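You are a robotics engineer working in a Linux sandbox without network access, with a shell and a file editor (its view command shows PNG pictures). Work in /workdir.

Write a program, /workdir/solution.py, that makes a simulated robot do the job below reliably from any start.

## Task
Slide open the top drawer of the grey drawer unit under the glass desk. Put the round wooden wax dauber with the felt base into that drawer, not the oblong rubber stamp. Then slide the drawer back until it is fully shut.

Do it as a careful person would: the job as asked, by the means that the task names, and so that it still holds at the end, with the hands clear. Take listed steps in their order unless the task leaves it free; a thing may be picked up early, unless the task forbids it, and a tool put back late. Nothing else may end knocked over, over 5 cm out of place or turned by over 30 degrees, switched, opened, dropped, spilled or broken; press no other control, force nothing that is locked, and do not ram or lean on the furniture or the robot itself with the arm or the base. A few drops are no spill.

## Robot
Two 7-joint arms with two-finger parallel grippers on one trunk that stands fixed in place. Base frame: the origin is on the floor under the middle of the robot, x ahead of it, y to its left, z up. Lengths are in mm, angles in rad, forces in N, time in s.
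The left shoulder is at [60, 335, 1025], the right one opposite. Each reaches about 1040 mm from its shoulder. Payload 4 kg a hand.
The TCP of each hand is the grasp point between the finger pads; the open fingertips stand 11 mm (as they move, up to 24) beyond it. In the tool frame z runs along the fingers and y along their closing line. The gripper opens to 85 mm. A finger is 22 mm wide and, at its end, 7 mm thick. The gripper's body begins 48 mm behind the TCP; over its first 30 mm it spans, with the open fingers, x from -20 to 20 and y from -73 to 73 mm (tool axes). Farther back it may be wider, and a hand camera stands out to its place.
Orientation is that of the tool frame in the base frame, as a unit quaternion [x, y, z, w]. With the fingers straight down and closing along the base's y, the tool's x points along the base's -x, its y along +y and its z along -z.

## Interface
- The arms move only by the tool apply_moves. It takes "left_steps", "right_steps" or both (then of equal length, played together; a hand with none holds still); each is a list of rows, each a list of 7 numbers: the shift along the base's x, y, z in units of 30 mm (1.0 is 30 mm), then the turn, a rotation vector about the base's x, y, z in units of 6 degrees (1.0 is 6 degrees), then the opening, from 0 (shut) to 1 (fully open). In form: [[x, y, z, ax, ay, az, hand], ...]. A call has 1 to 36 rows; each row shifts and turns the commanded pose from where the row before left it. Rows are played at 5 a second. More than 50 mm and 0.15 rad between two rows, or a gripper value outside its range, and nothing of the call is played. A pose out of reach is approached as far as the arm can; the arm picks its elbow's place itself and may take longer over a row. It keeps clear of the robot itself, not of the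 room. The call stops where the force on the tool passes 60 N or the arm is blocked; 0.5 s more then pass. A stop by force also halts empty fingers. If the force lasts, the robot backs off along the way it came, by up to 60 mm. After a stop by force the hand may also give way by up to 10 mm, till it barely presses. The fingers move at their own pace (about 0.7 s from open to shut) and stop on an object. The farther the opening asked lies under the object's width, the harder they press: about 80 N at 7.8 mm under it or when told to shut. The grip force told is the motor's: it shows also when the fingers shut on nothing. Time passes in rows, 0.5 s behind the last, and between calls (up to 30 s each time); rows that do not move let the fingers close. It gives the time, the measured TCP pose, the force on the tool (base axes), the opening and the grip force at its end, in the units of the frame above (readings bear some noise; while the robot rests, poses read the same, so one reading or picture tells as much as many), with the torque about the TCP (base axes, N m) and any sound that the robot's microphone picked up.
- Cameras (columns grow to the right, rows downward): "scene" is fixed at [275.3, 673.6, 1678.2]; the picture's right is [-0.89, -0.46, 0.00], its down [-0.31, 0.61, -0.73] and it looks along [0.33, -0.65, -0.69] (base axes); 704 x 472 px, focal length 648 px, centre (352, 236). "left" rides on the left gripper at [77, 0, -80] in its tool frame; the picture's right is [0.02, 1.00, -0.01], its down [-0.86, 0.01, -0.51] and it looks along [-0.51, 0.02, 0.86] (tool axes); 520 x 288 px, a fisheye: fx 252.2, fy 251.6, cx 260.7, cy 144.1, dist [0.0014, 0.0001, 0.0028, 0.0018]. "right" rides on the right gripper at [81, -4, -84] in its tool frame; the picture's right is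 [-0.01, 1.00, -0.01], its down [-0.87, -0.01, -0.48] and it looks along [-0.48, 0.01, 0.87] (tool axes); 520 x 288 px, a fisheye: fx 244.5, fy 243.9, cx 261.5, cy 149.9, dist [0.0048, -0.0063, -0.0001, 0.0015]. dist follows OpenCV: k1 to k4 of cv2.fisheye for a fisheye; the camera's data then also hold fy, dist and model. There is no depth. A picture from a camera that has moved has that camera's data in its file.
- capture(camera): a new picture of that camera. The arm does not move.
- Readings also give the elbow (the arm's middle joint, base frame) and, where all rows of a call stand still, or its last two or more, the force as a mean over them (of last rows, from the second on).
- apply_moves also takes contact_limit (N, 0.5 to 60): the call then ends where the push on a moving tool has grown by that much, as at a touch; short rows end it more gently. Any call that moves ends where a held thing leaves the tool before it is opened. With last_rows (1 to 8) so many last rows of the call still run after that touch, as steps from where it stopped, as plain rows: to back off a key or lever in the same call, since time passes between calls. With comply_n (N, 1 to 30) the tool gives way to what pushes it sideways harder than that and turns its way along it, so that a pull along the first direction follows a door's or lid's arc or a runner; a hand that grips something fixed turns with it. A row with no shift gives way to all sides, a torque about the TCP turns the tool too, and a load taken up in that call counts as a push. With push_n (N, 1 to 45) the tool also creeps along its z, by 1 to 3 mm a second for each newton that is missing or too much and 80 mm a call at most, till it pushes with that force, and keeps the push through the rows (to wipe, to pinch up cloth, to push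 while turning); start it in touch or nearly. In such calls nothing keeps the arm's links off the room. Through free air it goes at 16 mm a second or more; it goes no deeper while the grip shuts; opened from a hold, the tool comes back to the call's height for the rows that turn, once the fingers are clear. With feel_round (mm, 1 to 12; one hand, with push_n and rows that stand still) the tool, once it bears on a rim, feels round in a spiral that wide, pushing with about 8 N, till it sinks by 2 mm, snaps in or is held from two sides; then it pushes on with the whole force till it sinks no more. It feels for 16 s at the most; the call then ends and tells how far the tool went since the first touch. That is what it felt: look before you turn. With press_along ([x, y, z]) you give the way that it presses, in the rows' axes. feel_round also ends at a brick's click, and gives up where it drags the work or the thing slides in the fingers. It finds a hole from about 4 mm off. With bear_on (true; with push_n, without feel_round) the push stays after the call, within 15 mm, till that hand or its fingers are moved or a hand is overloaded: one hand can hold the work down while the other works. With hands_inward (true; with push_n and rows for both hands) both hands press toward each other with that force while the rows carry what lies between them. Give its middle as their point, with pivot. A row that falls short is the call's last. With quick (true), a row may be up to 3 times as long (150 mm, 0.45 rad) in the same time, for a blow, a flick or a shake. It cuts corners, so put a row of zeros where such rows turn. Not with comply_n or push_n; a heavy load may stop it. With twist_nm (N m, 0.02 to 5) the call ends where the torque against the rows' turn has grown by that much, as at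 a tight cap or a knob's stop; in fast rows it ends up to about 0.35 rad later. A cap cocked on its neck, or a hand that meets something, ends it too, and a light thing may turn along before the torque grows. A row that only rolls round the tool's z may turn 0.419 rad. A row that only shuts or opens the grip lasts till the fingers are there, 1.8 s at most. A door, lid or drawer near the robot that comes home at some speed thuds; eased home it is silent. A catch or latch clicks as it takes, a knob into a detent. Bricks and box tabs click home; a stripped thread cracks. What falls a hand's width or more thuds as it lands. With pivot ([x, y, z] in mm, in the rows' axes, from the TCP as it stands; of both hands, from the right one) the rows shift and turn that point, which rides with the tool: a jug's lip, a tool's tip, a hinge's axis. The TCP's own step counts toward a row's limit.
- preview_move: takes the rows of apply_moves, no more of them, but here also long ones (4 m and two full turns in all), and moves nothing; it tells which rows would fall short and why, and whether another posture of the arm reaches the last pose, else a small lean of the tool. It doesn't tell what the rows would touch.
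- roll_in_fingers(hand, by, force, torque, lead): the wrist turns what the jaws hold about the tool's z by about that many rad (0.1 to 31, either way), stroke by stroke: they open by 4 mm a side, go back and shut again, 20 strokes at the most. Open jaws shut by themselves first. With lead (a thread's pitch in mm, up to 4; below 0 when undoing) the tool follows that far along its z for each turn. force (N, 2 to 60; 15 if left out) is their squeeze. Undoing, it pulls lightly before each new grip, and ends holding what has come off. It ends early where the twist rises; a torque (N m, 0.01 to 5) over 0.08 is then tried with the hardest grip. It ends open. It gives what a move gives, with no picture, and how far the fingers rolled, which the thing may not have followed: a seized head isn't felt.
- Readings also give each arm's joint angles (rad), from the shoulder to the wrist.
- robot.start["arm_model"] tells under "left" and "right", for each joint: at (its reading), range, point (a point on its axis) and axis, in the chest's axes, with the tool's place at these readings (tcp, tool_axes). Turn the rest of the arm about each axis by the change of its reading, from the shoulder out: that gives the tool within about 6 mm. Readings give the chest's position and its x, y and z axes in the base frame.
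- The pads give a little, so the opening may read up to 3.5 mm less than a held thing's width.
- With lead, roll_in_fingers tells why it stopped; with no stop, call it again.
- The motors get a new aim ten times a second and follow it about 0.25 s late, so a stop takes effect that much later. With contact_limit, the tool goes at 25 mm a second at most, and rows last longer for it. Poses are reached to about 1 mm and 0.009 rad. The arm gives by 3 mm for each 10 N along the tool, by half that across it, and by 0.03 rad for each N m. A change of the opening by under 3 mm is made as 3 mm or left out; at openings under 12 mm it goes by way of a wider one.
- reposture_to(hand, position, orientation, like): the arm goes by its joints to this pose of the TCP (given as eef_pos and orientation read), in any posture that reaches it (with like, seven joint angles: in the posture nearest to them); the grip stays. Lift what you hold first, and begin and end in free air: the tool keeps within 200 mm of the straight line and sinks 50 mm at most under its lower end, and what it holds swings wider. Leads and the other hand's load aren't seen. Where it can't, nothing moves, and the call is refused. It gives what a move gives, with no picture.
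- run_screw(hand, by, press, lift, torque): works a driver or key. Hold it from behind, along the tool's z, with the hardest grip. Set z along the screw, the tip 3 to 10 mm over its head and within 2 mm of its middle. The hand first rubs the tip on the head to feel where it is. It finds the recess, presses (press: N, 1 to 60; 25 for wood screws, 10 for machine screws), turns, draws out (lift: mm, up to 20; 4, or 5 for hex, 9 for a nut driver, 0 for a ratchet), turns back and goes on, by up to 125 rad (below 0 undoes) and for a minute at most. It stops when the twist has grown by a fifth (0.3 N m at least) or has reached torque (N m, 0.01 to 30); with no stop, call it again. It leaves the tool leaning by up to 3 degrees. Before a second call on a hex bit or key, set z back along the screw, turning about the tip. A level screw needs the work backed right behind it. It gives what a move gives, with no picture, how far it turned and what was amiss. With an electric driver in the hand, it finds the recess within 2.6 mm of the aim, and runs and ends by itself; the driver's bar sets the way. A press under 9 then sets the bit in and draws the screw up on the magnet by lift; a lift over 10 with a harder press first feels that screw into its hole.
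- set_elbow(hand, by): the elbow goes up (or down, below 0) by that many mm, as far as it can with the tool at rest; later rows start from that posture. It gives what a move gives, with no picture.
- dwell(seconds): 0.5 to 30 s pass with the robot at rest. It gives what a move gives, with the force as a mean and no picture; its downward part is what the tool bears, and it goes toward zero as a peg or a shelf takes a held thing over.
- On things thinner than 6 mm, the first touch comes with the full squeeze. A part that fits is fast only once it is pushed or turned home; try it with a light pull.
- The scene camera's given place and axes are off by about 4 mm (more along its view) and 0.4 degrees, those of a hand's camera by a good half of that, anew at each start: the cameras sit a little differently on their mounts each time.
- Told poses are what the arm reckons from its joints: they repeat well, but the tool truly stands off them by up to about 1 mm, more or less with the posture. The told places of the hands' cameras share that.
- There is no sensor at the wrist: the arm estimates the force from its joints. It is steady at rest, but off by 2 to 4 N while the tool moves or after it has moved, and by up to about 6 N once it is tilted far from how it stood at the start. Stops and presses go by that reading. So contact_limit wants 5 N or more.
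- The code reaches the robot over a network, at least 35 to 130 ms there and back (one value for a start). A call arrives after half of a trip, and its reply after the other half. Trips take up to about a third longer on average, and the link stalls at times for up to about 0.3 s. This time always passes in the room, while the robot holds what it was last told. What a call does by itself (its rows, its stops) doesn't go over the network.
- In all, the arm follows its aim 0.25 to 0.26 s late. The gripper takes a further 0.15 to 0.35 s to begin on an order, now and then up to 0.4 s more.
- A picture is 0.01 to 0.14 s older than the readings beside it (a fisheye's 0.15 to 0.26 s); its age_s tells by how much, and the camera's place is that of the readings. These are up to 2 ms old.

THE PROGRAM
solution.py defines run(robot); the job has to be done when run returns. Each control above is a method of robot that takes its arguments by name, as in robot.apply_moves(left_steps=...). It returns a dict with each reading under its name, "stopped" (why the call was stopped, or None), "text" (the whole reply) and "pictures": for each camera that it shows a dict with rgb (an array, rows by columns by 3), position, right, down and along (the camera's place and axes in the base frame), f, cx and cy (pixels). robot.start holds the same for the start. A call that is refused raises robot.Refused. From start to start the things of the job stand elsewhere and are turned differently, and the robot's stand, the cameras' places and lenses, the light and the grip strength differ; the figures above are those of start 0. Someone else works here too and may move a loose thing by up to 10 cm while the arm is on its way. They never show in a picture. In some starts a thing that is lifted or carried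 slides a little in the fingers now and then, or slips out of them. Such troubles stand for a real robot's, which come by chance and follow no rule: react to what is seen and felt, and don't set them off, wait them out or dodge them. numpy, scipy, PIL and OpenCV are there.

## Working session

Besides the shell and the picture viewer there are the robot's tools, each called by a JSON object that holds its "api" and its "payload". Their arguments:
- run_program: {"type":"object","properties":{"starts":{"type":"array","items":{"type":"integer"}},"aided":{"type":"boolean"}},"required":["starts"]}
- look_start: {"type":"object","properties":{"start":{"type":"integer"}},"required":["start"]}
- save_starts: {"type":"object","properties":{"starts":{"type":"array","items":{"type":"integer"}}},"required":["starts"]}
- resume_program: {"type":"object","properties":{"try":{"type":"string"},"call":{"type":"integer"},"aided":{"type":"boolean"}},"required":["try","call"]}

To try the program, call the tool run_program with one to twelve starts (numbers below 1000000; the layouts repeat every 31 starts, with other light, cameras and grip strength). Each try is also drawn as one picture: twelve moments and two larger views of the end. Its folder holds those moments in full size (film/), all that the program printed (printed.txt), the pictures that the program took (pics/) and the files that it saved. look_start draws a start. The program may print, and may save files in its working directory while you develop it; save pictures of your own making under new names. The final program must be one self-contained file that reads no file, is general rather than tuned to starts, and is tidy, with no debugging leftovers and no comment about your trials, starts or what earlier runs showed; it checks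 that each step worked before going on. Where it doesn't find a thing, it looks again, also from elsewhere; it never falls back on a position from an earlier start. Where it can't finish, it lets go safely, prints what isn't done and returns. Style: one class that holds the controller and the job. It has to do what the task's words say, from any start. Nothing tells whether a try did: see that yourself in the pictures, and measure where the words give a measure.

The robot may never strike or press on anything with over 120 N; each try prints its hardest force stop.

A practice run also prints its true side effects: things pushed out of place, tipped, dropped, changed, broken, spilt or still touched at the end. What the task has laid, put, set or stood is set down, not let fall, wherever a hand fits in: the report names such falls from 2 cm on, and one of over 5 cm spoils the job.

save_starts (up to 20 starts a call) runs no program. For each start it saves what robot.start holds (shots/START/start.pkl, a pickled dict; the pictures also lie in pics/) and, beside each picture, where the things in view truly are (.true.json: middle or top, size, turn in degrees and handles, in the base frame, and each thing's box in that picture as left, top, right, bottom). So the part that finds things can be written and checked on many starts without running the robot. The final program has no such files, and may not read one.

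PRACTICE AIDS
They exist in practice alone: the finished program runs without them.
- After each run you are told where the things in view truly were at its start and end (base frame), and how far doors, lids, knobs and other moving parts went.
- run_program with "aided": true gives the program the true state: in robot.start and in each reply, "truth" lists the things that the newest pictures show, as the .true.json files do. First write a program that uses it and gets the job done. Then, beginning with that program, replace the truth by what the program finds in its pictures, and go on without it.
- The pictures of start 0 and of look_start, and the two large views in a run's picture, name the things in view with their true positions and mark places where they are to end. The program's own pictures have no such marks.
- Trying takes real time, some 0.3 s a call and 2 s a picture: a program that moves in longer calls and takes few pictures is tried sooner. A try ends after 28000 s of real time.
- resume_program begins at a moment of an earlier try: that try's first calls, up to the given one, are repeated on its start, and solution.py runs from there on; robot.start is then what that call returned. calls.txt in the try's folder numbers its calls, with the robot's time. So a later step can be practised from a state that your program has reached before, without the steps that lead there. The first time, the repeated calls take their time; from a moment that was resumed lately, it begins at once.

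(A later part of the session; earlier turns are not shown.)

```bash
cd /workdir && cat src/00_head.py src/10_geom.py src/20_move.py src/30_cam.py
```

```text
"""Opens the top drawer under the desk, puts the wax dauber into it and shuts it again.

Lengths are in mm. Besides the base frame there is the desk frame (a, b, z): its origin lies on
the floor under the middle of the shut top drawer's handle, a runs into the desk and b to the left.
"""
import collections
import itertools

import cv2
import numpy as np
from scipy import ndimage, optimize
from scipy.spatial import distance
from scipy.spatial.transform import Rotation

HANDS = ("left", "right")
UP = np.array([0.0, 0.0, 1.0])
FULL_OPENING = 85.0
CAMERA_SQUINT = Rotation.from_euler("y", 30, degrees=True).as_matrix()   # from a hand camera's view to its tool
TALLEST_THING = 290.0   # kept free over any part of the desk that has not been surveyed
VOXEL = 6.0
BAR_LEVELS = np.array([1.0, 0.712, 0.31])   # rough heights of the unit's handles as parts of the top one's
HANDLE_OPENING = 42.0   # of the fingers as they go over the bar
HANDLE_STANDOFF = 80.0  # the hand begins this far from the bar
HANDLE_RELEASE = 45.0   # and draws back this far from it
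OPEN_REACH = 270.0      # how far its handle is drawn out beyond the desk's edge
FLOOR_LEVEL = 0.95      # the rough height of its floor as a part of its handle's; the rest is felt
HOVER = 100.0           # the hand begins this far from the dauber
FRONT_STATIONS = ((50, 20), (50, 250), (50, 480))                   # a and b of the views down on the desk
OTHER_STATIONS = ((230, 380), (230, 130), (100, -150), (100, 700))
DAUBER_LEVELS = np.array([0.0, 0.24, 0.42, 0.58, 0.75, 0.9, 1.0])   # its turned shape: parts of its height
DAUBER_RADII = np.array([0.89, 1.0, 0.46, 0.46, 0.72, 0.69, 0.25])  # and, at these, of its base's radius

Sighting = collections.namedtuple("Sighting", "middle axis radius height match")
Transfer = collections.namedtuple("Transfer", "merit room hand joints places tools")


class DauberJob:
    """The controller of both arms and the job that it does with them."""

    class Stuck(Exception):
        """A step can't be done."""

    def __init__(self, robot):
        self.robot = robot
        self.state = dict(robot.start)
        self.opening = {hand: FULL_OPENING for hand in HANDS}
        self.random = np.random.default_rng(0)
        self.arms = {}
        for hand in HANDS:
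            self.load_arm(hand)
        self.overview = [self.prepare(*shot) for shot in robot.start["pictures"].items()]
        self.origin = None          # desk frame: origin, axes as columns, heading in degrees
        self.axes = None
        self.heading = None
        self.handle_z = None
        self.bar_length = None
        self.desk_z = None
        self.desk_edge = None       # a of the glass's front edge
        self.pulled = 0.0           # how far the drawer stands out
        self.runners = None         # the way that it slides in, once that has been felt
        self.spots = None           # bare places on its floor, as a and b
        self.survey = []            # the latest views of the desk top
        self.dauber = None          # its latest sighting
        self.clutter = None         # corner and distance field of the things on the desk

    # ------------------------------------------------------------------ geometry

    @staticmethod
    def unit(v):
        v = np.asarray(v, float)
        return v / np.maximum(np.linalg.norm(v, axis=-1, keepdims=True), 1e-9)

    @staticmethod
    def tool_axes(heading, pitch, roll=0.0):
        """Fingers along a heading and pitched down (degrees); at roll 0 the camera is on top."""
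        angles = np.stack(np.broadcast_arrays(heading, 90.0 + np.asarray(pitch), 180.0 + np.asarray(roll)), -1)
        return Rotation.from_euler("ZYZ", angles, degrees=True).as_matrix()

    def set_desk_frame(self, handle, heading):
        self.origin = np.array([handle[0], handle[1], 0.0])
        self.axes = Rotation.from_euler("z", heading, degrees=True).as_matrix()
        self.heading = float(heading)
        self.handle_z = float(handle[2])

    def to_base(self, points):
        return np.asarray(points, float) @ self.axes.T + self.origin

    def to_desk(self, points):
        return (np.asarray(points, float) - self.origin) @ self.axes

    @staticmethod
    def box_distance(points, low, high):
        outside = np.maximum(np.subtract(low, points), np.subtract(points, high))
        return np.linalg.norm(np.maximum(outside, 0), axis=-1) + np.minimum(outside.max(-1), 0)

    # ------------------------------------------------------------------ the arms' kinematics

    def load_arm(self, hand):
        model = self.robot.start["arm_model"][hand]
        chest, axes = np.array(self.state["chest position"]), np.array(self.state["chest axes"])
        self.arms[hand] = arm = {
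            "at": np.array(model["at"]),
            "range": np.array(model["range"]),
            "points": np.vstack([model["point"], model["tcp"]]) @ axes + chest,
            "axes": self.unit(np.array(model["axis"]) @ axes),
            "tool": (np.array(model["tool_axes"]) @ axes).T,
        }
        points, joint_axes, arm["upright tool"] = self.forward(hand, np.zeros(7))
        arm["signs"] = np.sign(joint_axes[:, 1] + joint_axes[:, 2])
        arm["shoulder"] = points[1]
        arm["lengths"] = np.diff(points[1::2, 2])

    def forward(self, hand, joints):
        """Places of the seven joints and the TCP, the joints' axes, and the tool's axes."""
        arm = self.arms[hand]
        shape = np.shape(joints)[:-1]
        change = (joints - arm["at"]).reshape(-1, 7)
        turn = np.broadcast_to(np.eye(3), (len(change), 3, 3))
        points, axes = [np.broadcast_to(arm["points"][0], (len(change), 3))], []
        for angle, axis, link in zip(change.T, arm["axes"], np.diff(arm["points"], axis=0)):
            axes.append(turn @ axis)
            turn = turn @ Rotation.from_rotvec(angle[:, None] * axis).as_matrix()
            points.append(points[-1] + turn @ link)
        return (np.stack(points, 1).reshape(*shape, 8, 3), np.stack(axes, 1).reshape(*shape, 7, 3),
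                (turn @ arm["tool"]).reshape(*shape, 3, 3))

    def settle(self, hand, joints, places, tools, rounds=2):
        """Brings postures to nearby poses with the least joint motion, as the arm itself does."""
        for _ in range(rounds):
            points, axes, now = self.forward(hand, joints)
            twist = Rotation.from_matrix(tools @ now.transpose(0, 2, 1)).as_rotvec()
            error = np.hstack([(places - points[:, 7]) / 300, twist])
            jacobian = np.concatenate([np.cross(axes, points[:, 7:] - points[:, :7]) / 300, axes], 2)
            normal = jacobian.transpose(0, 2, 1) @ jacobian + 2e-4 * np.eye(6)
            joints = joints + np.clip((jacobian @ np.linalg.solve(normal, error[..., None]))[..., 0], -0.4, 0.4)
        return joints

    def joint_margin(self, hand, joints):
        low, high = self.arms[hand]["range"].T
        return np.minimum(joints - low, high - joints).min(-1)

    def postures(self, hand, places, tools, swivels=(-50, -25, 0, 25, 50)):
        """Postures that reach the poses with the elbow swung from straight up by the given degrees,
        and for each of them the index of its pose."""
        arm = self.arms[hand]
        upper, fore, last = arm["lengths"]
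        places, tools = np.reshape(places, (-1, 3)), np.reshape(tools, (-1, 3, 3))
        span = np.linalg.norm(places - last * tools[:, :, 2] - arm["shoulder"], axis=1)
        index = np.repeat(np.flatnonzero((span < upper + fore - 6) & (span > 250)), len(swivels))
        if not len(index):
            return np.zeros((0, 7)), index
        swivel = np.radians(np.resize(swivels, len(index)))[:, None]
        span = span[index, None]
        line = (places[index] - last * tools[index, :, 2] - arm["shoulder"]) / span
        above = self.unit(UP - line * line[:, 2:])
        along = (upper ** 2 - fore ** 2 + span ** 2) / (2 * span)
        elbow = line * along + np.sqrt(upper ** 2 - along ** 2) * (
            np.cos(swivel) * above + np.sin(swivel) * np.cross(line, above))
        turn, angles = Rotation.identity(len(index)), []
        for link in (elbow, line * span - elbow, tools[index, :, 2]):
            x, y, z = turn.inv().apply(link).T
            angles += [np.arctan2(y, x), np.arctan2(np.hypot(x, y), z)]
            turn = turn * Rotation.from_euler("ZY", np.stack(angles[-2:], 1))
        rest = turn.inv().as_matrix() @ tools[index] @ arm["upright tool"].T
        angles = np.stack(angles + [np.arctan2(rest[:, 1, 0], rest[:, 0, 0])], 1)
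        flipped_wrist = angles * [1, 1, 1, 1, 1, -1, 1] + [0, 0, 0, 0, np.pi, 0, np.pi]
        joints = (np.vstack([angles, flipped_wrist]) * arm["signs"] + np.pi) % (2 * np.pi) - np.pi
        index = np.tile(index, 2)
        joints = self.settle(hand, joints, places[index], tools[index], 5)
        miss = np.linalg.norm(self.forward(hand, joints)[0][:, 7] - places[index], axis=1)
        good = (miss < 1) & (self.joint_margin(hand, joints) > 0.2) & (np.abs(joints[:, 4]) < 2.1)
        return joints[good], index[good]

    def follow(self, hand, joints, places, tools, steps=8):
        """The postures that the arm runs through on straight lines from pose to pose, for many
        routes at once (places: routes x poses x 3), and which routes it can follow with ease."""
        points, _, tool = self.forward(hand, joints)
        place, path, able = points[:, 7], [joints], np.ones(len(joints), bool)
        for goal, goal_tool in zip(places.swapaxes(0, 1), tools.swapaxes(0, 1)):
            twist = Rotation.from_matrix(goal_tool @ tool.transpose(0, 2, 1)).as_rotvec()
            for part in np.arange(1, steps + 1) / steps:
                path.append(self.settle(hand, path[-1], place + part * (goal - place),
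                                        Rotation.from_rotvec(part * twist).as_matrix() @ tool))
                able &= (self.joint_margin(hand, path[-1]) > 0.15) & (np.abs(path[-1] - path[-2]).max(1) < 0.45)
            able &= np.linalg.norm(self.forward(hand, path[-1])[0][:, 7] - goal, axis=1) < 2
            place, tool = goal, goal_tool
        return np.stack(path, 1), able

    # ------------------------------------------------------------------ clearances

    def balls(self, hand, joints, opening, fingers=True):
        """Centres and radii of balls that cover the arm and its hand."""
        points, _, tool = self.forward(hand, joints)
        half = opening / 2
        shape = [(0, 0, z, 42) for z in (-235, -195, -155, -118)]
        shape += [(0, 0, -310, 52), (0, 0, -275, 48), (0, 0, -75, 28), (-38, 0, -102, 26),
                  (82, 0, -96, 22), (55, 25, -150, 27), (55, -25, -150, 27)]
        for side in (-1, 1):
            shape += [(0, side * (40 + half / 4), -78, 22), (0, side * (half + 13), -42, 21)]
            if fingers:
                shape += [(0, side * (half + 3), -15, 12), (0, side * (half + 3), 6, 12)]
        shape = np.array(shape, float)
        centres = [points[..., 7:, :] + shape[:, :3] @ tool.swapaxes(-1, -2)]
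        for first, second, count in ((1, 3, 7), (3, 5, 6)):
            part = np.arange(1, count + 1)[:, None] / count
            centres.append(points[..., first, None, :] * (1 - part) + points[..., second, None, :] * part)
        return np.concatenate(centres, -2), np.r_[shape[:, 3], [55] * 6, 65, 55, [48] * 5]

    def furniture(self):
        """Boxes in the desk frame that cover the desk, the drawer unit and its top drawer."""
        h, out, edge, top = self.handle_z, self.pulled, self.desk_edge - 12, self.desk_z
        wall = 0.87 * self.bar_length
        boxes = [((edge, -420, top - 75), (900, 2000, top)),
                 ((edge + 25, -420, top - 110), (900, 2000, top)),
                 ((edge, -420, 0), (edge + 80, -230, top)),
                 ((40, -250, 0), (600, 250, top)),
                 ((-10, -120, 0), (40, 120, 0.75 * h)),
                 ((-10 - out, -110, h - 10), (40 - out, 110, h + 10)),
                 ((38 - out, -240, 0.85 * h), (72 - out, 240, 1.15 * h)),
                 ((60 - out, -200, 0.85 * h), (60, 200, FLOOR_LEVEL * h)),
                 ((60 - out, wall, 0.9 * h), (60, 215, 1.07 * h)),
                 ((60 - out, -215, 0.9 * h), (60, -wall, 1.07 * h))]
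        if self.clutter is None:
            boxes.append(((self.desk_edge + 10, -420, top), (900, 2000, top + TALLEST_THING)))
        return boxes

    def clutter_distance(self, points):
        corner, field = self.clutter
        cells = np.moveaxis((self.to_desk(points) - corner) / VOXEL, -1, 0)
        return ndimage.map_coordinates(field, cells, order=1, mode="nearest")

    def clearance(self, hand, joints, opening=None, fingers=True):
        """How far the arm in these postures stays from the room and from the rest of the robot;
        for a grasp, the fingers' ends and the layer in which the dauber stands are left out."""
        if joints.size > 20000:
            return np.concatenate([self.clearance(hand, half, opening, fingers) for half in np.array_split(joints, 2)])
        centres, radii = self.balls(hand, joints, self.opening[hand] if opening is None else opening, fingers)
        local = self.to_desk(centres)
        gap = np.min([self.box_distance(local, *box) for box in self.furniture()], axis=0)
        if self.clutter is not None:
            gap = np.minimum(gap, self.clutter_distance(centres))
        if fingers:
            low, high = (self.desk_edge, -420, self.desk_z), (900, 2000, self.desk_z + 60)
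            gap = np.minimum(gap, self.box_distance(local, low, high))
        for box in (((-100, -480, 680), (180, 480, 755)), ((-100, -100, 0), (130, 100, 700)),
                    ((-100, -50, 700), (0, 50, 2000))):
            gap = np.minimum(gap, self.box_distance(centres, *box))
        other = self.other(hand)
        things, sizes = self.balls(other, self.joints(other), self.opening[other])
        things = np.vstack([things, self.robot.start["pictures"]["scene"]["position"],
                            self.arms[other]["shoulder"] - np.outer([0, 80, 160, 240], UP)])
        sizes = np.r_[sizes + 30, [80] * 5]
        flat = centres.reshape(-1, 3)
        gap = np.minimum(gap, (distance.cdist(flat, things) - sizes).min(1).reshape(gap.shape))
        own_post = distance.cdist(flat, self.arms[hand]["shoulder"] - np.outer([160, 240], UP)).min(1) - 70
        return (np.minimum(gap, own_post.reshape(gap.shape)) - radii).min(-1)

    # ------------------------------------------------------------------ moving

    @staticmethod
    def other(hand):
        return HANDS[hand == "left"]

    def joints(self, hand):
        return np.array(self.state[hand + "_joint angles"], float)

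    def pose(self, hand):
        return (np.array(self.state[hand + "_eef_pos"], float),
                Rotation.from_quat(self.state[hand + "_orientation"]).as_matrix())

    def force(self, hand):
        return np.array(self.state[hand + "_contact_force"], float)

    def width(self, hand):
        return float(self.state[hand + "_grip_width"])

    def play(self, hand, rows, **options):
        """Plays rows of six numbers at the hand's present opening; returns why they were stopped, if so."""
        rows = [[*map(float, row), self.opening[hand] / FULL_OPENING] for row in rows]
        for first in range(0, len(rows), 36):
            self.state.update(self.robot.apply_moves(**{hand + "_steps": rows[first:first + 36]}, **options))
            if self.state["stopped"]:
                break
        return self.state["stopped"]

    def glide(self, hand, places, tools=None, step=25.0, **options):
        """Moves the TCP in straight lines through one pose or several, by that many mm a row."""
        place, tool = self.pose(hand)
        places = np.reshape(places, (-1, 3))
        tools = np.broadcast_to(tool if tools is None else tools, (len(places), 3, 3))
        rows = []
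        for goal, goal_tool in zip(places, tools):
            shift, twist = goal - place, Rotation.from_matrix(goal_tool @ tool.T).as_rotvec(degrees=True)
            count = int(max(np.linalg.norm(shift) / step, np.linalg.norm(twist) / 5)) + 1
            rows += [np.r_[shift / 30, twist / 6] / count] * count
            place, tool = goal, goal_tool
        return self.play(hand, rows, **options)

    def grip(self, hand, opening, **options):
        self.opening[hand] = float(np.clip(opening, 0, FULL_OPENING))
        self.play(hand, np.zeros((2, 6)), **options)
        return self.width(hand)

    def joint_route(self, hand, goals):
        """A short chain of postures to one of the goals along which the arm stays clear, or None."""
        start = self.joints(hand)
        goals = goals[np.argsort(np.linalg.norm(goals - start, axis=1))]
        room_here, room_there = self.clearance(hand, start) - 4, self.clearance(hand, goals) - 4
        low, high = self.arms[hand]["range"].T
        for stops, spread, count in ((0, 0, len(goals)), (1, 0.3, 150), (2, 0.4, 300), (2, 0.6, 500)):
            which = np.arange(count) % len(goals)
            chains = np.linspace(np.broadcast_to(start, (count, 7)), goals[which], stops + 2, axis=1)
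            detour = self.random.normal(0, spread, (count, 1, 7)) + self.random.normal(0, spread / 2, (count, stops, 7))
            chains[:, 1:-1] = np.clip(chains[:, 1:-1] + detour, low + 0.25, high - 0.25)
            paths = np.linspace(chains[:, :-1], chains[:, 1:], 48 // (stops + 1), axis=2).reshape(count, -1, 7)
            points = self.forward(hand, paths)[0]
            gone, to_go = (np.linalg.norm(points - points[:, [end]], axis=-1).max(-1) for end in (0, -1))
            wanted = np.minimum(room_here + 0.08 * gone, room_there[which, None] + 0.08 * to_go)
            free = (self.clearance(hand, paths) > np.minimum(wanted, 35)).all(1)
            if free.any():
                length = np.linalg.norm(np.diff(points[:, :, 3::2], axis=1), axis=-1).sum((1, 2))
                length += 150 * np.linalg.norm(np.diff(chains, axis=1), axis=-1).sum(1)
                return chains[np.argmin(np.where(free, length, np.inf))]
        return None

    def swing(self, hand, goal, stride=1.0):
        """Turns the joints evenly to a posture, in shorter strides where long ones are refused."""
        start = self.joints(hand)
        for joints in np.linspace(start, goal, int(np.abs(goal - start)[:6].max() / stride) + 2)[1:]:
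            points, _, tool = self.forward(hand, joints)
            try:
                self.state.update(self.robot.reposture_to(
                    hand=hand, position=points[7].tolist(),
                    orientation=Rotation.from_matrix(tool).as_quat().tolist(), like=joints.tolist()))
            except self.robot.Refused:
                if stride > 0.2:
                    return self.swing(hand, goal, 0.2)
                self.glide(hand, points[7], tool)
            if self.state["stopped"] or np.abs(self.joints(hand) - joints)[[1, 3, 5]].max() > 0.4:
                return False
        return True

    def travel(self, hand, goals):
        """Takes the empty hand through free air to one of these postures; tells whether it got there."""
        chain = self.joint_route(hand, goals)
        if chain is None: print('NOROUTE', len(goals), self.clearance(hand, self.joints(hand)))  # DEV
        return chain is not None and all(self.swing(hand, joints) for joints in chain[1:])

    def travel_to(self, hand, places, tools, ranks):
        """Takes the empty hand to one of these poses: of those with room to spare, one of lowest rank."""
        choices = []
        for extra, swivels in ((0, (-15, 0, 15)), (1.5, (-45, -30, 30, 45))):
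            joints, index = self.postures(hand, places, tools, swivels)
            if len(joints):
                roomy = self.clearance(hand, joints) > 25
                choices += [(rank + extra, joints[roomy & (ranks[index] == rank)]) for rank in set(ranks[index[roomy]])]
        if not choices: print('NOROOM')  # DEV
        return any(self.travel(hand, goals) for _, goals in sorted(choices, key=lambda choice: choice[0])[:3])

    def park(self, hand):
        """Draws the arm up in front of its own shoulder, out of the other one's way."""
        side = np.sign(self.arms[hand]["shoulder"][1])
        x, y, z, roll = np.array(list(itertools.product((380, 440), (420, 300), (1230, 1300), (-90, 0, 90, 180)))).T
        places = np.column_stack([x, side * y, z])
        if np.linalg.norm(places - self.pose(hand)[0], axis=1).min() < 10:
            return True
        return self.travel_to(hand, places, self.tool_axes(0, 85, roll), np.arange(len(z)) // 4)

    def hands_near(self, point):
        """Both hands, first the one whose shoulder is nearer to a point of the desk frame."""
        return sorted(HANDS, key=lambda hand: np.linalg.norm(self.arms[hand]["shoulder"] - self.to_base(point)))

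    def look(self, hands, eye, target, rolls=(0,)):
        """A view of a target from about this place (both in the desk frame) by the first of the hands
        that gets there: a list of that one view, or an empty one."""
        start = self.robot.start
        ranks = np.repeat(np.arange(5), 40)
        eyes = self.to_base(eye) + 30 * ranks[:, None] * self.unit(self.random.normal(size=(len(ranks), 3)))
        x, y, z = self.unit(self.to_base(target) - eyes).T
        spins = np.resize(rolls, len(ranks)) + self.random.uniform(-1, 1, len(ranks)) * (8 + 8 * ranks)
        tools = self.tool_axes(np.degrees(np.arctan2(y, x)), np.degrees(np.arcsin(-z)), spins) @ CAMERA_SQUINT
        for hand in hands:
            mount = Rotation.from_quat(start[hand + "_orientation"]).inv().apply(
                np.subtract(start["pictures"][hand]["position"], start[hand + "_eef_pos"]))
            self.park(self.other(hand))
            if self.travel_to(hand, eyes - tools @ mount, tools, ranks):
                return [self.capture(hand)]
        return []

    # ------------------------------------------------------------------ cameras

    def capture(self, camera):
        return self.prepare(camera, self.robot.capture(camera=camera)["pictures"][camera])

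    def prepare(self, camera, picture):
        """Adds the camera's axes, smooth colours and a mask of what the hand itself doesn't hide."""
        view = dict(picture, camera=camera, position=np.array(picture["position"], float))
        u, _, v = np.linalg.svd([picture["right"], picture["down"], picture["along"]])
        view["axes"] = u @ v
        view["focal"] = np.array([picture["f"], picture.get("fy", picture["f"])])
        view["centre"] = np.array([picture["cx"], picture["cy"]]) - 0.5
        view["colour"] = cv2.GaussianBlur(np.asarray(picture["rgb"], np.float32), (0, 0), 0.7)
        view["light"] = np.log(view["colour"].mean(2) + 20)
        view["warmth"] = np.log((view["colour"][..., 0] + 15) / (view["colour"][..., 2] + 15))
        rows, columns = view["light"].shape
        view["rays"] = self.rays(view, np.stack(np.meshgrid(np.arange(columns), np.arange(rows)), -1))
        hidden = view["rays"] @ view["axes"][2] < 0.55
        for hand in HANDS:
            centres, radii = self.balls(hand, self.joints(hand), self.width(hand))
            for offset, radius in zip(centres - view["position"], radii + (3 if hand == camera else 15)):
                if np.linalg.norm(offset) > radius + 35:
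                    hidden |= view["rays"] @ offset > np.sqrt(offset @ offset - radius ** 2)
        view["open"] = (~hidden).astype(np.float32)
        return view

    @staticmethod
    def lens(view, angle):
        return 1 + sum(k * angle ** (2 * i + 2) for i, k in enumerate(view["dist"]))

    def project(self, view, points):
        local = (points - view["position"]) @ view["axes"].T
        if view.get("model") == "fisheye":
            radius = np.hypot(local[..., :1], local[..., 1:2]) + 1e-9
            angle = np.arctan2(radius, local[..., 2:])
            scale = angle * self.lens(view, np.minimum(angle, 1.3)) / radius
        else:
            scale = 1 / np.maximum(local[..., 2:], 1.0)
        return view["centre"] + view["focal"] * scale * local[..., :2]

    def rays(self, view, pixels):
        flat = (np.asarray(pixels, float) - view["centre"]) / view["focal"]
        if view.get("model") == "fisheye":
            radius = angle = np.linalg.norm(flat, axis=-1, keepdims=True) + 1e-9
            for _ in range(4):
                angle = radius / self.lens(view, np.minimum(angle, 1.3))
            flat = flat * np.tan(angle) / radius
        return self.unit(flat @ view["axes"][:2] + view["axes"][2])

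    @staticmethod
    def at_height(view, rays, z):
        return view["position"] + rays * ((z - view["position"][2]) / np.minimum(rays[..., 2], -1e-3))[..., None]

    @staticmethod
    def sample(image, pixels, outside=0.0):
        """The values of a one-channel picture at these pixels."""
        return ndimage.map_coordinates(image, [pixels[..., 1], pixels[..., 0]], np.float32, order=1, cval=outside)

    def best_fit(self, score, guess, spread, rounds=18, count=150):
        """Maximises a score of many parameter sets at once by a narrowing random search."""
        mean, cover = np.array(guess, float), np.diag(np.square(spread, dtype=float))
        for _ in range(rounds):
            trials = self.random.multivariate_normal(mean, cover, count)
            best = trials[np.argsort(-score(trials))[:count // 6]]
            cover = 0.3 * cover + 0.7 * (best - mean).T @ (best - mean) / len(best)
            mean = best.mean(0)
        return mean
```

```bash
cd /workdir && cat src/40_handle.py src/45_desk.py src/47_clutter.py src/50_dauber.py
```

```text
    # ------------------------------------------------------------------ finding the drawers

    def bar_contrast(self, view, middles, headings, lengths):
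        """How well a bright level bar of that middle, heading and length shows in the view (0 to 1)."""
        angle = np.radians(headings)
        along = np.stack([-np.sin(angle), np.cos(angle), 0 * angle], -1)
        across = self.unit(np.cross(middles - view["position"], along))
        half = np.asarray(lengths, float)[..., None] / 2
        stations = np.concatenate([half * np.linspace(-0.96, 0.96, 10), half + [7, 35], -half - [7, 35]], -1)
        offsets = np.array([-11.5, -4, 0, 4, 11.5])
        points = (middles[..., None, None, :] + stations[..., None, None] * along[..., None, None, :]
                  + offsets[:, None] * across[..., None, None, :])
        pixels = self.project(view, points)
        light = self.sample(view["light"], pixels, 9.0)
        sides = light[..., [0, 4]]
        ridge = light[..., 1:4].mean(-1) - 0.7 * sides.max(-1) - 0.3 * sides.min(-1)
        ridge = np.tanh(np.maximum(ridge, 0) / 0.25) * self.sample(view["open"], pixels[..., 2, :])
        return np.maximum(ridge[..., :10].mean(-1) - 0.8 * ridge[..., 10:].mean(-1), 0)

    def handles_contrast(self, view, fits):
        """Contrast of each of three bars under each other for each fit, which holds the top bar's x, y
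        and z, the heading and the bars' length."""
        middles = np.repeat(fits[:, None, :3], 3, 1)
        middles[..., 2] *= BAR_LEVELS
        return self.bar_contrast(view, middles, fits[:, 3:4], fits[:, 4:5])

    def bar_guesses(self, view):
        """Fits that would explain the view's short bright lines as a top handle, at any height."""
        light = cv2.GaussianBlur(view["light"], (0, 0), 1.2)
        x, y = np.meshgrid(np.arange(-20, 21), np.arange(-20, 21))
        angles, lines = np.radians(np.arange(0, 180, 5)), []
        for angle in angles:
            along, across = x * np.cos(angle) + y * np.sin(angle), y * np.cos(angle) - x * np.sin(angle)
            strips = [np.exp(-(along / 13) ** 4 - (across - shift) ** 2) for shift in (0, -5, 5)]
            middle, one, other = (cv2.filter2D(light, -1, strip / strip.sum()) for strip in strips)
            lines.append(middle - np.maximum(one, other))
        strength = np.max(lines, 0) * view["open"]
        rows, columns = np.nonzero((strength == ndimage.maximum_filter(strength, 11)) & (strength > 0.04))
        order = np.argsort(-strength[rows, columns])[:60]
        pixels = np.stack([columns[order], rows[order]], -1)[:, None]
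        angle = angles[np.argmax(lines, 0)[rows[order], columns[order]]][:, None]
        heights = np.arange(340.0, 680.0, 7.0)
        here, beside = (self.at_height(view, self.rays(view, pixels + shift), heights).reshape(-1, 3)
                        for shift in (0, np.stack([np.cos(angle), np.sin(angle)], -1)))
        along = self.unit(beside - here)
        inward = np.cross(along, UP)
        inward *= np.sign((inward * here).sum(1, keepdims=True))
        near = (np.hypot(*here.T[:2]) < 1250) & ((inward * here).sum(1) > 450) & (inward[:, 0] > 0)
        rest = np.column_stack([np.degrees(np.arctan2(inward[:, 1], inward[:, 0])), np.full(len(here), 175)])
        return np.vstack([np.hstack([here + shift * along, rest])[near] for shift in (-50, -25, 0, 25, 50)])

    def fit_handles(self, view):
        """The fits for which this view shows all three bars."""
        def score(fits):
            return np.sqrt(self.handles_contrast(view, fits) + 0.05).sum(1) - ((fits[:, 4] - 175) / 70) ** 4

        guesses, fits = self.bar_guesses(view), []
        scores = score(guesses)
        for _ in range(min(len(guesses), 3)):
            guess = guesses[np.argmax(scores)]
            scores[np.linalg.norm(guesses[:, :3] - guess[:3], axis=1) < 60] = 0
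            fits.append(self.best_fit(score, guess, [8, 8, 6, 2, 15]))
        return [fit for fit in fits if self.handles_contrast(view, fit[None]).min() > 0.25]

    def find_handles(self, views):
        """Sets the desk frame roughly, if one view shows all three handles and another bears that out
        within the error of the cameras' mounts; tells whether they do."""
        def support(fit):
            inward = [np.cos(np.radians(fit[3])), np.sin(np.radians(fit[3])), 0, 0, 0]
            shifted = fit + np.outer(np.arange(-45, 46, 3), inward)
            return np.sort([self.handles_contrast(view, shifted).sum(1).max() for view in views])

        fits = [fit for view in views for fit in self.fit_handles(view) if len(views) > 1 and support(fit)[-2] > 1]
        self.dbg = [(fit.round(), support(fit).astype(float).round(1)) for fit in fits]  # DEV
        if fits:
            best = max(fits, key=lambda fit: support(fit).sum())
            *middle, heading, self.bar_length = np.median([fit for fit in fits if np.abs(fit - best).max() < 50], 0)
            self.set_desk_frame(middle, heading)
        return bool(fits)

    def bar_sights(self, view, a, height, search):
        """Rays, in the desk's axes, through the middle of a bar within so many mm of this place."""
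        across = self.unit(np.cross(self.to_base((a, 0, height)) - view["position"], self.axes[:, 1]))
        offsets = np.arange(-search - 10, search + 10, 0.5)
        sights = []
        for b in (-55, -18, 18, 55):
            line = self.to_base([(a, b + shift, height) for shift in range(-18, 19, 3)])
            pixels = self.project(view, line[:, None] + offsets[:, None] * across)
            seen = ndimage.minimum_filter1d(self.sample(view["open"], pixels).min(0), 5)
            slope = ndimage.gaussian_filter1d(np.gradient(np.median(self.sample(view["light"], pixels), 0)) * seen, 1.5)
            edges = np.max([np.maximum(np.roll(slope, half), 0) * np.maximum(-np.roll(slope, -half), 0)
                            for half in range(10, 16)], 0)[20:-20]
            if edges.max() > 2e-4:
                middle = line.mean(0) + offsets[20 + np.argmax(edges)] * across
                sights.append(self.unit(middle - view["position"]) @ self.axes)
        return sights

    def bar_ends(self, views, bars):
        """Where along b the bars, given by their a and z, begin and end."""
        b = np.arange(-170, 171)
        shine, seen = np.zeros(len(b)), np.full(len(b), 1e-3)
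        for view, (a, height) in itertools.product(views, bars):
            line = self.to_base(np.column_stack([0 * b + a, b, 0 * b + height]))
            across = self.unit(np.cross(line[0] - view["position"], self.axes[:, 1]))
            pixels = self.project(view, line[:, None] + np.outer([-11, -3, 0, 3, 11], across))
            weight = self.sample(view["open"], pixels).min(1)
            shine += weight * (self.sample(view["light"], pixels) @ [-3, 2, 2, 2, -3])
            seen += weight
        shine /= seen
        total = np.cumsum(shine - 0.35 * np.median(shine[np.abs(b) < 40]))
        return b[np.argmin(total[b <= 0])], np.argmax(total[b >= 0])

    def measure_handles(self, views):
        """Sets the desk frame exactly by close views of the bars; tells whether the top one then shows
        in its place from two directions."""
        out, heights = 0.0, self.handle_z * BAR_LEVELS
        for search in (28, 10, 6):
            sights = [(self.to_desk(view["position"]), ray, bar) for view in views for bar in range(3)
                      for ray in self.bar_sights(view, -out * (bar == 0), heights[bar], search)]
            if len(sights) < 8:
                return False
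            eyes, rays, bars = map(np.array, zip(*sights))

            def misses(fit):
                normals = self.unit(np.cross(rays, [-np.tan(np.radians(fit[2])), 1, 0]))
                points = np.column_stack([np.where(bars == 0, fit[0], fit[1]), 0 * bars, fit[3 + bars]])
                return ((points - eyes) * normals).sum(1)

            guess = np.r_[-out, 0, 0, heights]
            fit = optimize.least_squares(lambda f: np.r_[misses(f), 0.01 * (f - guess), 0.1 * (f[1] - f[0])],
                                         guess, loss="soft_l1").x
            out, heights = (fit[1] - fit[0]) * (fit[1] - fit[0] > 12), fit[3:]
            self.set_desk_frame(self.to_base((fit[0] + out, 0, heights[0])), self.heading + fit[2])
        first, last = self.bar_ends(views, list(zip((-out, 0, 0), heights)))
        self.set_desk_frame(self.to_base((0, (first + last) / 2, heights[0])), self.heading)
        self.pulled, self.bar_length, top = out, float(last - first), self.to_base((-out, 0, heights[0]))
        slopes = [self.unit(top - view["position"])[2] for view in views
                  if self.bar_contrast(view, top, self.heading, self.bar_length) > 0.25]
        return (130 < self.bar_length < 230 and len(slopes) > 1 and np.ptp(slopes) > 0.25
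                and np.abs(heights / heights[0] - BAR_LEVELS).max() < 0.07)

    def seen_pulled(self, view):
        """How far out the top drawer stands by a view from above, or None if that doesn't show:
        its handle lies just before the pale top of its front."""
        outs = np.arange(-20.0, 460.0)
        middles = self.grid(-outs, [0], [self.handle_z])[:, 0, 0]
        bar = self.bar_contrast(view, middles, self.heading, 0 * outs + self.bar_length)
        pixels = self.project(view, self.grid(42 - outs, np.arange(-180, 181, 15), [1.15 * self.handle_z])[:, :, 0])
        seen = ndimage.minimum_filter1d(self.sample(view["open"], pixels), 15, axis=0)
        fall = -ndimage.gaussian_filter1d(self.sample(view["light"], pixels), 2, axis=0, order=1)
        front = ndimage.maximum_filter1d((seen * np.tanh(np.maximum(fall, 0) / 0.03)).mean(1), 27)
        a, _, z = self.to_desk(view["position"])
        at_edge = z + (1.15 * self.handle_z - z) * (self.desk_edge - a) / np.maximum(42 - outs - a, 1)
        front[(at_edge > self.desk_z - 130) & (42 - outs > self.desk_edge)] = 0.35   # behind the desk's rail
        score = (bar + 0.05) * (front ** 2 + 0.1) * np.where(np.abs(outs - self.pulled) < 15, 1.5, 1)
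        self.dbg = np.round([score.max(), bar[score.argmax()], front[score.argmax()], score[np.abs(outs - outs[score.argmax()]) > 15].max()], 2).astype(float).round(2)  # DEV
        return float(outs[np.argmax(score)]) if score.max() > 0.05 else None

    # ------------------------------------------------------------------ the desk and what stands on it

    def grid(self, a, b, z):
        return self.to_base(np.stack(np.meshgrid(a, b, z, indexing="ij"), -1))

    def measure_desk(self, views):
        """Finds the height at which the views of the desk top agree, and on that level the front edge
        of the bluish glass; tells whether both show clearly."""
        def agreement(heights, cell):
            points = self.grid(np.arange(-100, 460, cell), np.arange(-400, 900, cell), heights)
            patterns = []
            for view in views:
                pixels = self.project(view, points)
                seen = ndimage.minimum_filter(self.sample(view["open"], pixels), (7, 7, 1))
                detail = ndimage.gaussian_filter(self.sample(view["warmth"], pixels), (0.8, 0.8, 0))
                patterns.append(seen * np.tanh((detail - ndimage.gaussian_filter(detail, (2, 2, 0))) / 0.1))
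            shared = np.square(np.sum(patterns, 0)) - np.sum(np.square(patterns), 0)
            return heights[np.argmax(shared.sum((0, 1)))]

        z = agreement(np.arange(1.3 * self.handle_z, 1.75 * self.handle_z, 6), 7)
        z = agreement(z + np.arange(-8.0, 9.0), 4) - 5   # what agrees is the flat things that lie on the glass
        a = np.arange(-130.0, 60.0, 2.0)
        line = self.grid(a, np.arange(-240, 800, 15), [z])[:, :, 0]
        steps, weights = 0.0, 10.0
        for view in views:
            pixels = self.project(view, line)
            seen = ndimage.minimum_filter1d(self.sample(view["open"], pixels), 9, axis=0)
            step = -ndimage.gaussian_filter1d(self.sample(view["warmth"], pixels), 2, axis=0, order=1)
            steps, weights = steps + (np.tanh(step / 0.04) * seen).sum(1), weights + seen.sum(1)
        self.dbg = round(float((steps / weights).max()), 2)  # DEV
        if (steps / weights).max() < 0.1:
            return False
        self.desk_z, self.desk_edge = z, a[np.argmax(steps / weights)]
        return True

    def unlike_glass(self, view):
        """Masks of what is solid and of thin dark lines, which are all that shows of clear vessels."""
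        warmth, light = cv2.GaussianBlur(view["warmth"], (0, 0), 1.2), view["light"]
        a, b, _ = np.moveaxis(self.to_desk(self.at_height(view, view["rays"], self.desk_z)), -1, 0)
        glass = (a > self.desk_edge + 10) & (a < 300) & (b > -280) & (b < 750) & (view["open"] > 0)
        if glass.sum() < 3000:
            return None
        glass &= warmth <= np.percentile(warmth[glass], 60)
        warmer, lighter = warmth - np.median(warmth[glass]), light - np.median(light[glass])
        solid = (warmer > 0.07 + 0.3 * abs(np.median(warmth[glass]))) | (warmer < -0.35) | (lighter < -0.7)
        solid |= (view["colour"][..., 0] > 249) & (lighter > 0.03)
        darker = cv2.morphologyEx(light, cv2.MORPH_BLACKHAT, np.ones((7, 7)))
        lines = darker > 0.02 + 3 * np.median(darker[glass])
        return (cv2.morphologyEx(np.float32(solid), cv2.MORPH_CLOSE, np.ones((7, 7))),
                cv2.dilate(np.float32(lines), np.ones((3, 3))))

    @staticmethod
    def clear_vessels(lined, clear, faintest, allowance):
        """Heights to keep off, on a map of the desk, for rings of dark lines with bare glass inside."""
        x, y = np.mgrid[-14:15, -14:15] * VOXEL
        sectors = np.floor(np.arctan2(y, x) * 4 / np.pi) % 8 == np.arange(8)[:, None, None]
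        space = VOXEL * ndimage.distance_transform_edt(ndimage.binary_closing(clear, np.ones((3, 3))))
        radii, scores = np.arange(24, 63, 3), []
        for radius in radii:
            off = np.abs(np.hypot(x, y) - radius)
            arcs = [cv2.filter2D(lined * (space > 12), -1, ring / ring.sum() - beside / beside.sum())
                    for ring, beside in zip(sectors & (off < 4), sectors & (off > 9) & (off < 20))]
            scores.append(np.sort(arcs, 0)[1:4].mean(0) * (space > 0.6 * radius))
        scores, heights = np.array(scores), np.zeros(lined.shape)
        rows, columns = np.indices(lined.shape)
        while scores.max() > faintest:
            size, row, column = np.unravel_index(np.argmax(scores), scores.shape)
            radius, away = radii[size], VOXEL * np.hypot(rows - row, columns - column)
            handle = 5 * allowance * np.clip(radius - 36, 0, 10)
            heights = np.maximum(heights, (away < radius + 14 + handle) * min(4 * radius, 200))
            scores[away < radius + radii[:, None, None] + 12] = 0
        return heights

    def map_clutter(self, views, faintest, allowance):
        """Maps the things on the desk but the dauber: space is free where bare glass shows through it.
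        The allowance (up to 1) is for what may not show, as a bottle's cap or a jug's handle."""
        a, b = np.arange(self.desk_edge - 200, 520, VOXEL), np.arange(-450, 950, VOXEL)
        points = self.grid(a, b, self.desk_z + np.arange(3, TALLEST_THING, 2 * VOXEL))
        seen, free, lined = np.zeros(points.shape[:3]), np.zeros(points.shape[:3]), np.zeros(points.shape[:2])
        for view, masks in zip(views, map(self.unlike_glass, views)):
            if masks:
                pixels = self.project(view, points)
                shown = self.sample(view["open"], pixels)
                seen += shown
                free += shown * (1 - self.sample(masks[0], pixels))
                lined += shown[..., 0] * self.sample(masks[1], pixels[:, :, 0])
        on_desk = a[:, None] > self.desk_edge + 12
        heights = 2 * VOXEL * np.cumprod(free < 0.3 + 0.15 * seen, 2).sum(2) * on_desk
        heights[np.linalg.norm(points[:, :, 0, :2] - self.dauber.middle[:2], axis=-1) < 45] = 0
        heights = ndimage.grey_opening(heights, 3)
        heights = ndimage.grey_dilation(np.minimum(heights + 42 * allowance * (heights > 60), TALLEST_THING), 3)
        clear = on_desk & (free[..., 0] > 0.3 * seen[..., 0])
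        heights = np.maximum(heights, self.clear_vessels(lined / (seen[..., 0] + 0.5), clear, faintest, allowance))
        self.dbg = lined / (seen[..., 0] + 0.5), heights  # DEV
        filled = np.arange(0, TALLEST_THING + 200, VOXEL) < heights[..., None]
        field = VOXEL * (ndimage.distance_transform_edt(~filled) - ndimage.distance_transform_edt(filled))
        self.clutter = np.array([a[0], b[0], self.desk_z]), field

    # ------------------------------------------------------------------ finding the dauber

    def warm_spots(self, views, low, high, z):
        """Places within reach, over a level patch of the desk frame, where a small wood-coloured thing may be."""
        points = self.grid(np.arange(low[0], high[0], 4), np.arange(low[1], high[1], 4), [z + 25])[:, :, 0]
        total, weight = 0.0, 1.0
        for view in views:
            pixels = self.project(view, points)
            seen = self.sample(view["open"], pixels)
            warmth = seen * self.sample(view["warmth"], pixels)
            core, around = (ndimage.gaussian_filter(warmth, size) / (ndimage.gaussian_filter(seen, size) + 1e-3)
                            for size in (2.5, 8))
            total, weight = total + seen * np.tanh((core - around) / 0.25), weight + seen
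        score = ndimage.gaussian_filter(total / weight, 1.5)
        away = np.min([np.linalg.norm(points - arm["shoulder"], axis=-1) for arm in self.arms.values()], 0)
        peaks = (score == ndimage.maximum_filter(score, 11)) & (score > 0.08) & (away < 1070)
        return points[peaks][np.argsort(-score[peaks])[:14]]

    @staticmethod
    def cut_out(view, middle):
        """The eye, the rays round a place and how much of a warm thing at that place each one shows."""
        offset = middle - view["position"]
        miss = np.linalg.norm(np.cross(view["rays"], offset), axis=-1)
        window = (miss < 62) & (view["rays"] @ offset > 0) & (view["open"] > 0)
        miss, rays, warmth = miss[window], view["rays"][window], view["warmth"][window]
        if (miss < 20).sum() < 0.4 * np.pi * (20 * view["f"] / np.linalg.norm(offset)) ** 2:
            return None
        wood = np.percentile(warmth[miss < 20], 55)
        ground = np.percentile(np.append(warmth[(miss > 36) & (warmth < wood - 0.18)], wood - 0.18), 80)
        share = np.clip(2 * (warmth - ground) / min(wood - ground, 0.9) - 0.5, 0, 1)
        keep = np.linspace(0, len(rays) - 1, min(len(rays), 1500)).astype(int)
        return view["position"], rays[keep], share[keep]

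    @staticmethod
    def outline_gap(eye, rays, dauber):
        """By how much each ray passes outside the dauber."""
        start = eye - dauber.middle
        reach = np.arange(-36, 37, 3.0) - (rays @ start)[:, None]
        level = start @ dauber.axis + reach * (rays @ dauber.axis)[:, None]
        radius = np.sqrt(np.maximum(start @ start + reach * (reach + 2 * (rays @ start)[:, None]) - level ** 2, 0))
        outline = dauber.radius * np.interp(level / dauber.height + 0.5, DAUBER_LEVELS, DAUBER_RADII)
        return np.maximum(radius - outline, np.abs(level) - dauber.height / 2).min(1)

    def outline_match(self, cut, dauber):
        """1 where the warm thing fills the dauber's outline and ends there, less where it doesn't."""
        eye, rays, share = cut
        gap = self.outline_gap(eye, rays, dauber)
        inside, beside = gap < -1.5, (gap > 1.5) & (gap < 10)
        return (share[inside].sum() - share[beside].sum()) / (inside.sum() + 1)

    def fit_dauber(self, views, spot, z, lying):
        """The dauber that best explains the views, standing or lying near a spot on a level at height z.
        Up to half of the views may have something else in the way."""
        cuts = [cut for cut in (self.cut_out(view, spot) for view in views) if cut]
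        size, spread = ((23, 52), (4, 9)) if self.dauber is None else (self.dauber[2:4], (0.7, 1.5))

        def shape(fit):
            x, y, level, radius, height, turn = fit
            axis = self.unit([np.cos(turn), np.sin(turn), -0.22]) if lying else UP
            return Sighting(np.array([x, y, level + (0.85 * radius if lying else height / 2)]), axis, radius, height, 0)

        def misses(fit):
            drawn = [(0.5 - 0.5 * np.tanh(self.outline_gap(eye, rays, shape(fit)) / 3) - share) * 40 / len(rays) ** 0.5
                     for eye, rays, share in cuts]
            return np.concatenate(drawn + [(fit[2:5] - np.r_[z, size]) / np.r_[2, spread]])

        def refine(guess):
            return optimize.least_squares(misses, guess, x_scale=[1, 1, 1, 1, 1, 0.05], ftol=1e-3, max_nfev=12)

        guesses = [np.r_[spot[:2], z, size, turn] for turn in np.radians(range(0, 360 if lying else 1, 90))]
        needed = max(len(cuts) // 2, min(len(views), 2))
        if len(cuts) < needed:
            return shape(guesses[0])
        fit = min(map(refine, guesses), key=lambda result: result.cost).x
        for slack in (0.25, 0.1, 0.1):
            fit = refine(fit).x
            matches = [self.outline_match(cut, shape(fit)) for cut in cuts]
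            least = min(max(matches) - slack, sorted(matches)[-needed])
            cuts = [cut for cut, match in zip(cuts, matches) if match >= least]
        self.dbg = np.round(matches, 2)  # DEV
        return shape(fit)._replace(match=float(np.mean(sorted(matches)[-needed:])))

    def find_dauber(self, views, low, high, z, least):
        """The sightings over a level patch of the desk frame that match at least so well, the best first.
        The stamp's oblong base and ball handle match a round outline far less well."""
        spots, found = self.warm_spots(views, low, high, z), []
        for lying, spot in itertools.product((False, True), spots):
            if lying and any(seen.match > 0.92 for seen in found):
                break
            seen = self.fit_dauber(views, spot, z, lying)
            if seen.match > least and 16 < seen.radius < 30 and 32 < seen.height < min(75, 3.1 * seen.radius):
                found.append(seen)
        print('SEEN', len(views), [(self.to_desk(s.middle).round().tolist(), 'LYING' * int(s.axis[2] < .9), round(s.match, 2)) for s in found])  # DEV
        return sorted(found, key=lambda seen: -seen.match - 0.04 * seen.axis[2])

    def find_dauber_near(self, views, middle, reach, least, z=None):
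        """The best such sighting near a place, or None."""
        centre = self.to_desk(middle)[:2]
        return next(iter(self.find_dauber(views, centre - reach, centre + reach, z or self.desk_z, least)), None)

    def may_be_dauber(self, seen):
        """Not if the last survey showed a thing in this sighting's place, and the dauber elsewhere."""
        cuts = [cut for cut in (self.cut_out(view, seen.middle) for view in self.survey) if cut]
        return (not cuts or np.linalg.norm(seen.middle - self.dauber.middle) < 45
                or np.median([self.outline_match(cut, seen) for cut in cuts]) < 0.3)

    def look_down(self, a, b):
        """A view of a stretch of the desk top from high above."""
        hands = self.hands_near((0, b + 200, self.desk_z))
        return self.look(hands, (a - 140, b, self.desk_z + 470), (a, b, self.desk_z))

    def look_round(self, middle):
        """Slanted views of a place on the desk from three sides."""
        a, b, z = self.to_desk(middle)
        hands = self.hands_near((0, b + 200, z))[:1]
        return [view for side in (210, 0, -210) for view in
                self.look(hands, (self.desk_edge - 140, b + side, z + 240 + 0.3 * a), (a + 20, b, z))]

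    def survey_desk(self, stations):
        """Looks for the dauber from above these stations, and makes sure of its shape from the sides;
        tells whether it was found."""
        views = [view for station in stations for view in self.look_down(*station)]
        found = views and self.find_dauber(views, (self.desk_edge - 10, -400), (520, 950), self.desk_z, 0.75)
        for rough in list(filter(self.may_be_dauber, found))[:2]:
            more = views + self.look_round(rough.middle)
            self.measure_desk(more)
            seen = self.find_dauber_near(more, rough.middle, 140, 0.83 if self.survey else 0.88)
            if seen and self.may_be_dauber(seen):
                self.dauber, self.survey = seen, more
                return True
        return False
```

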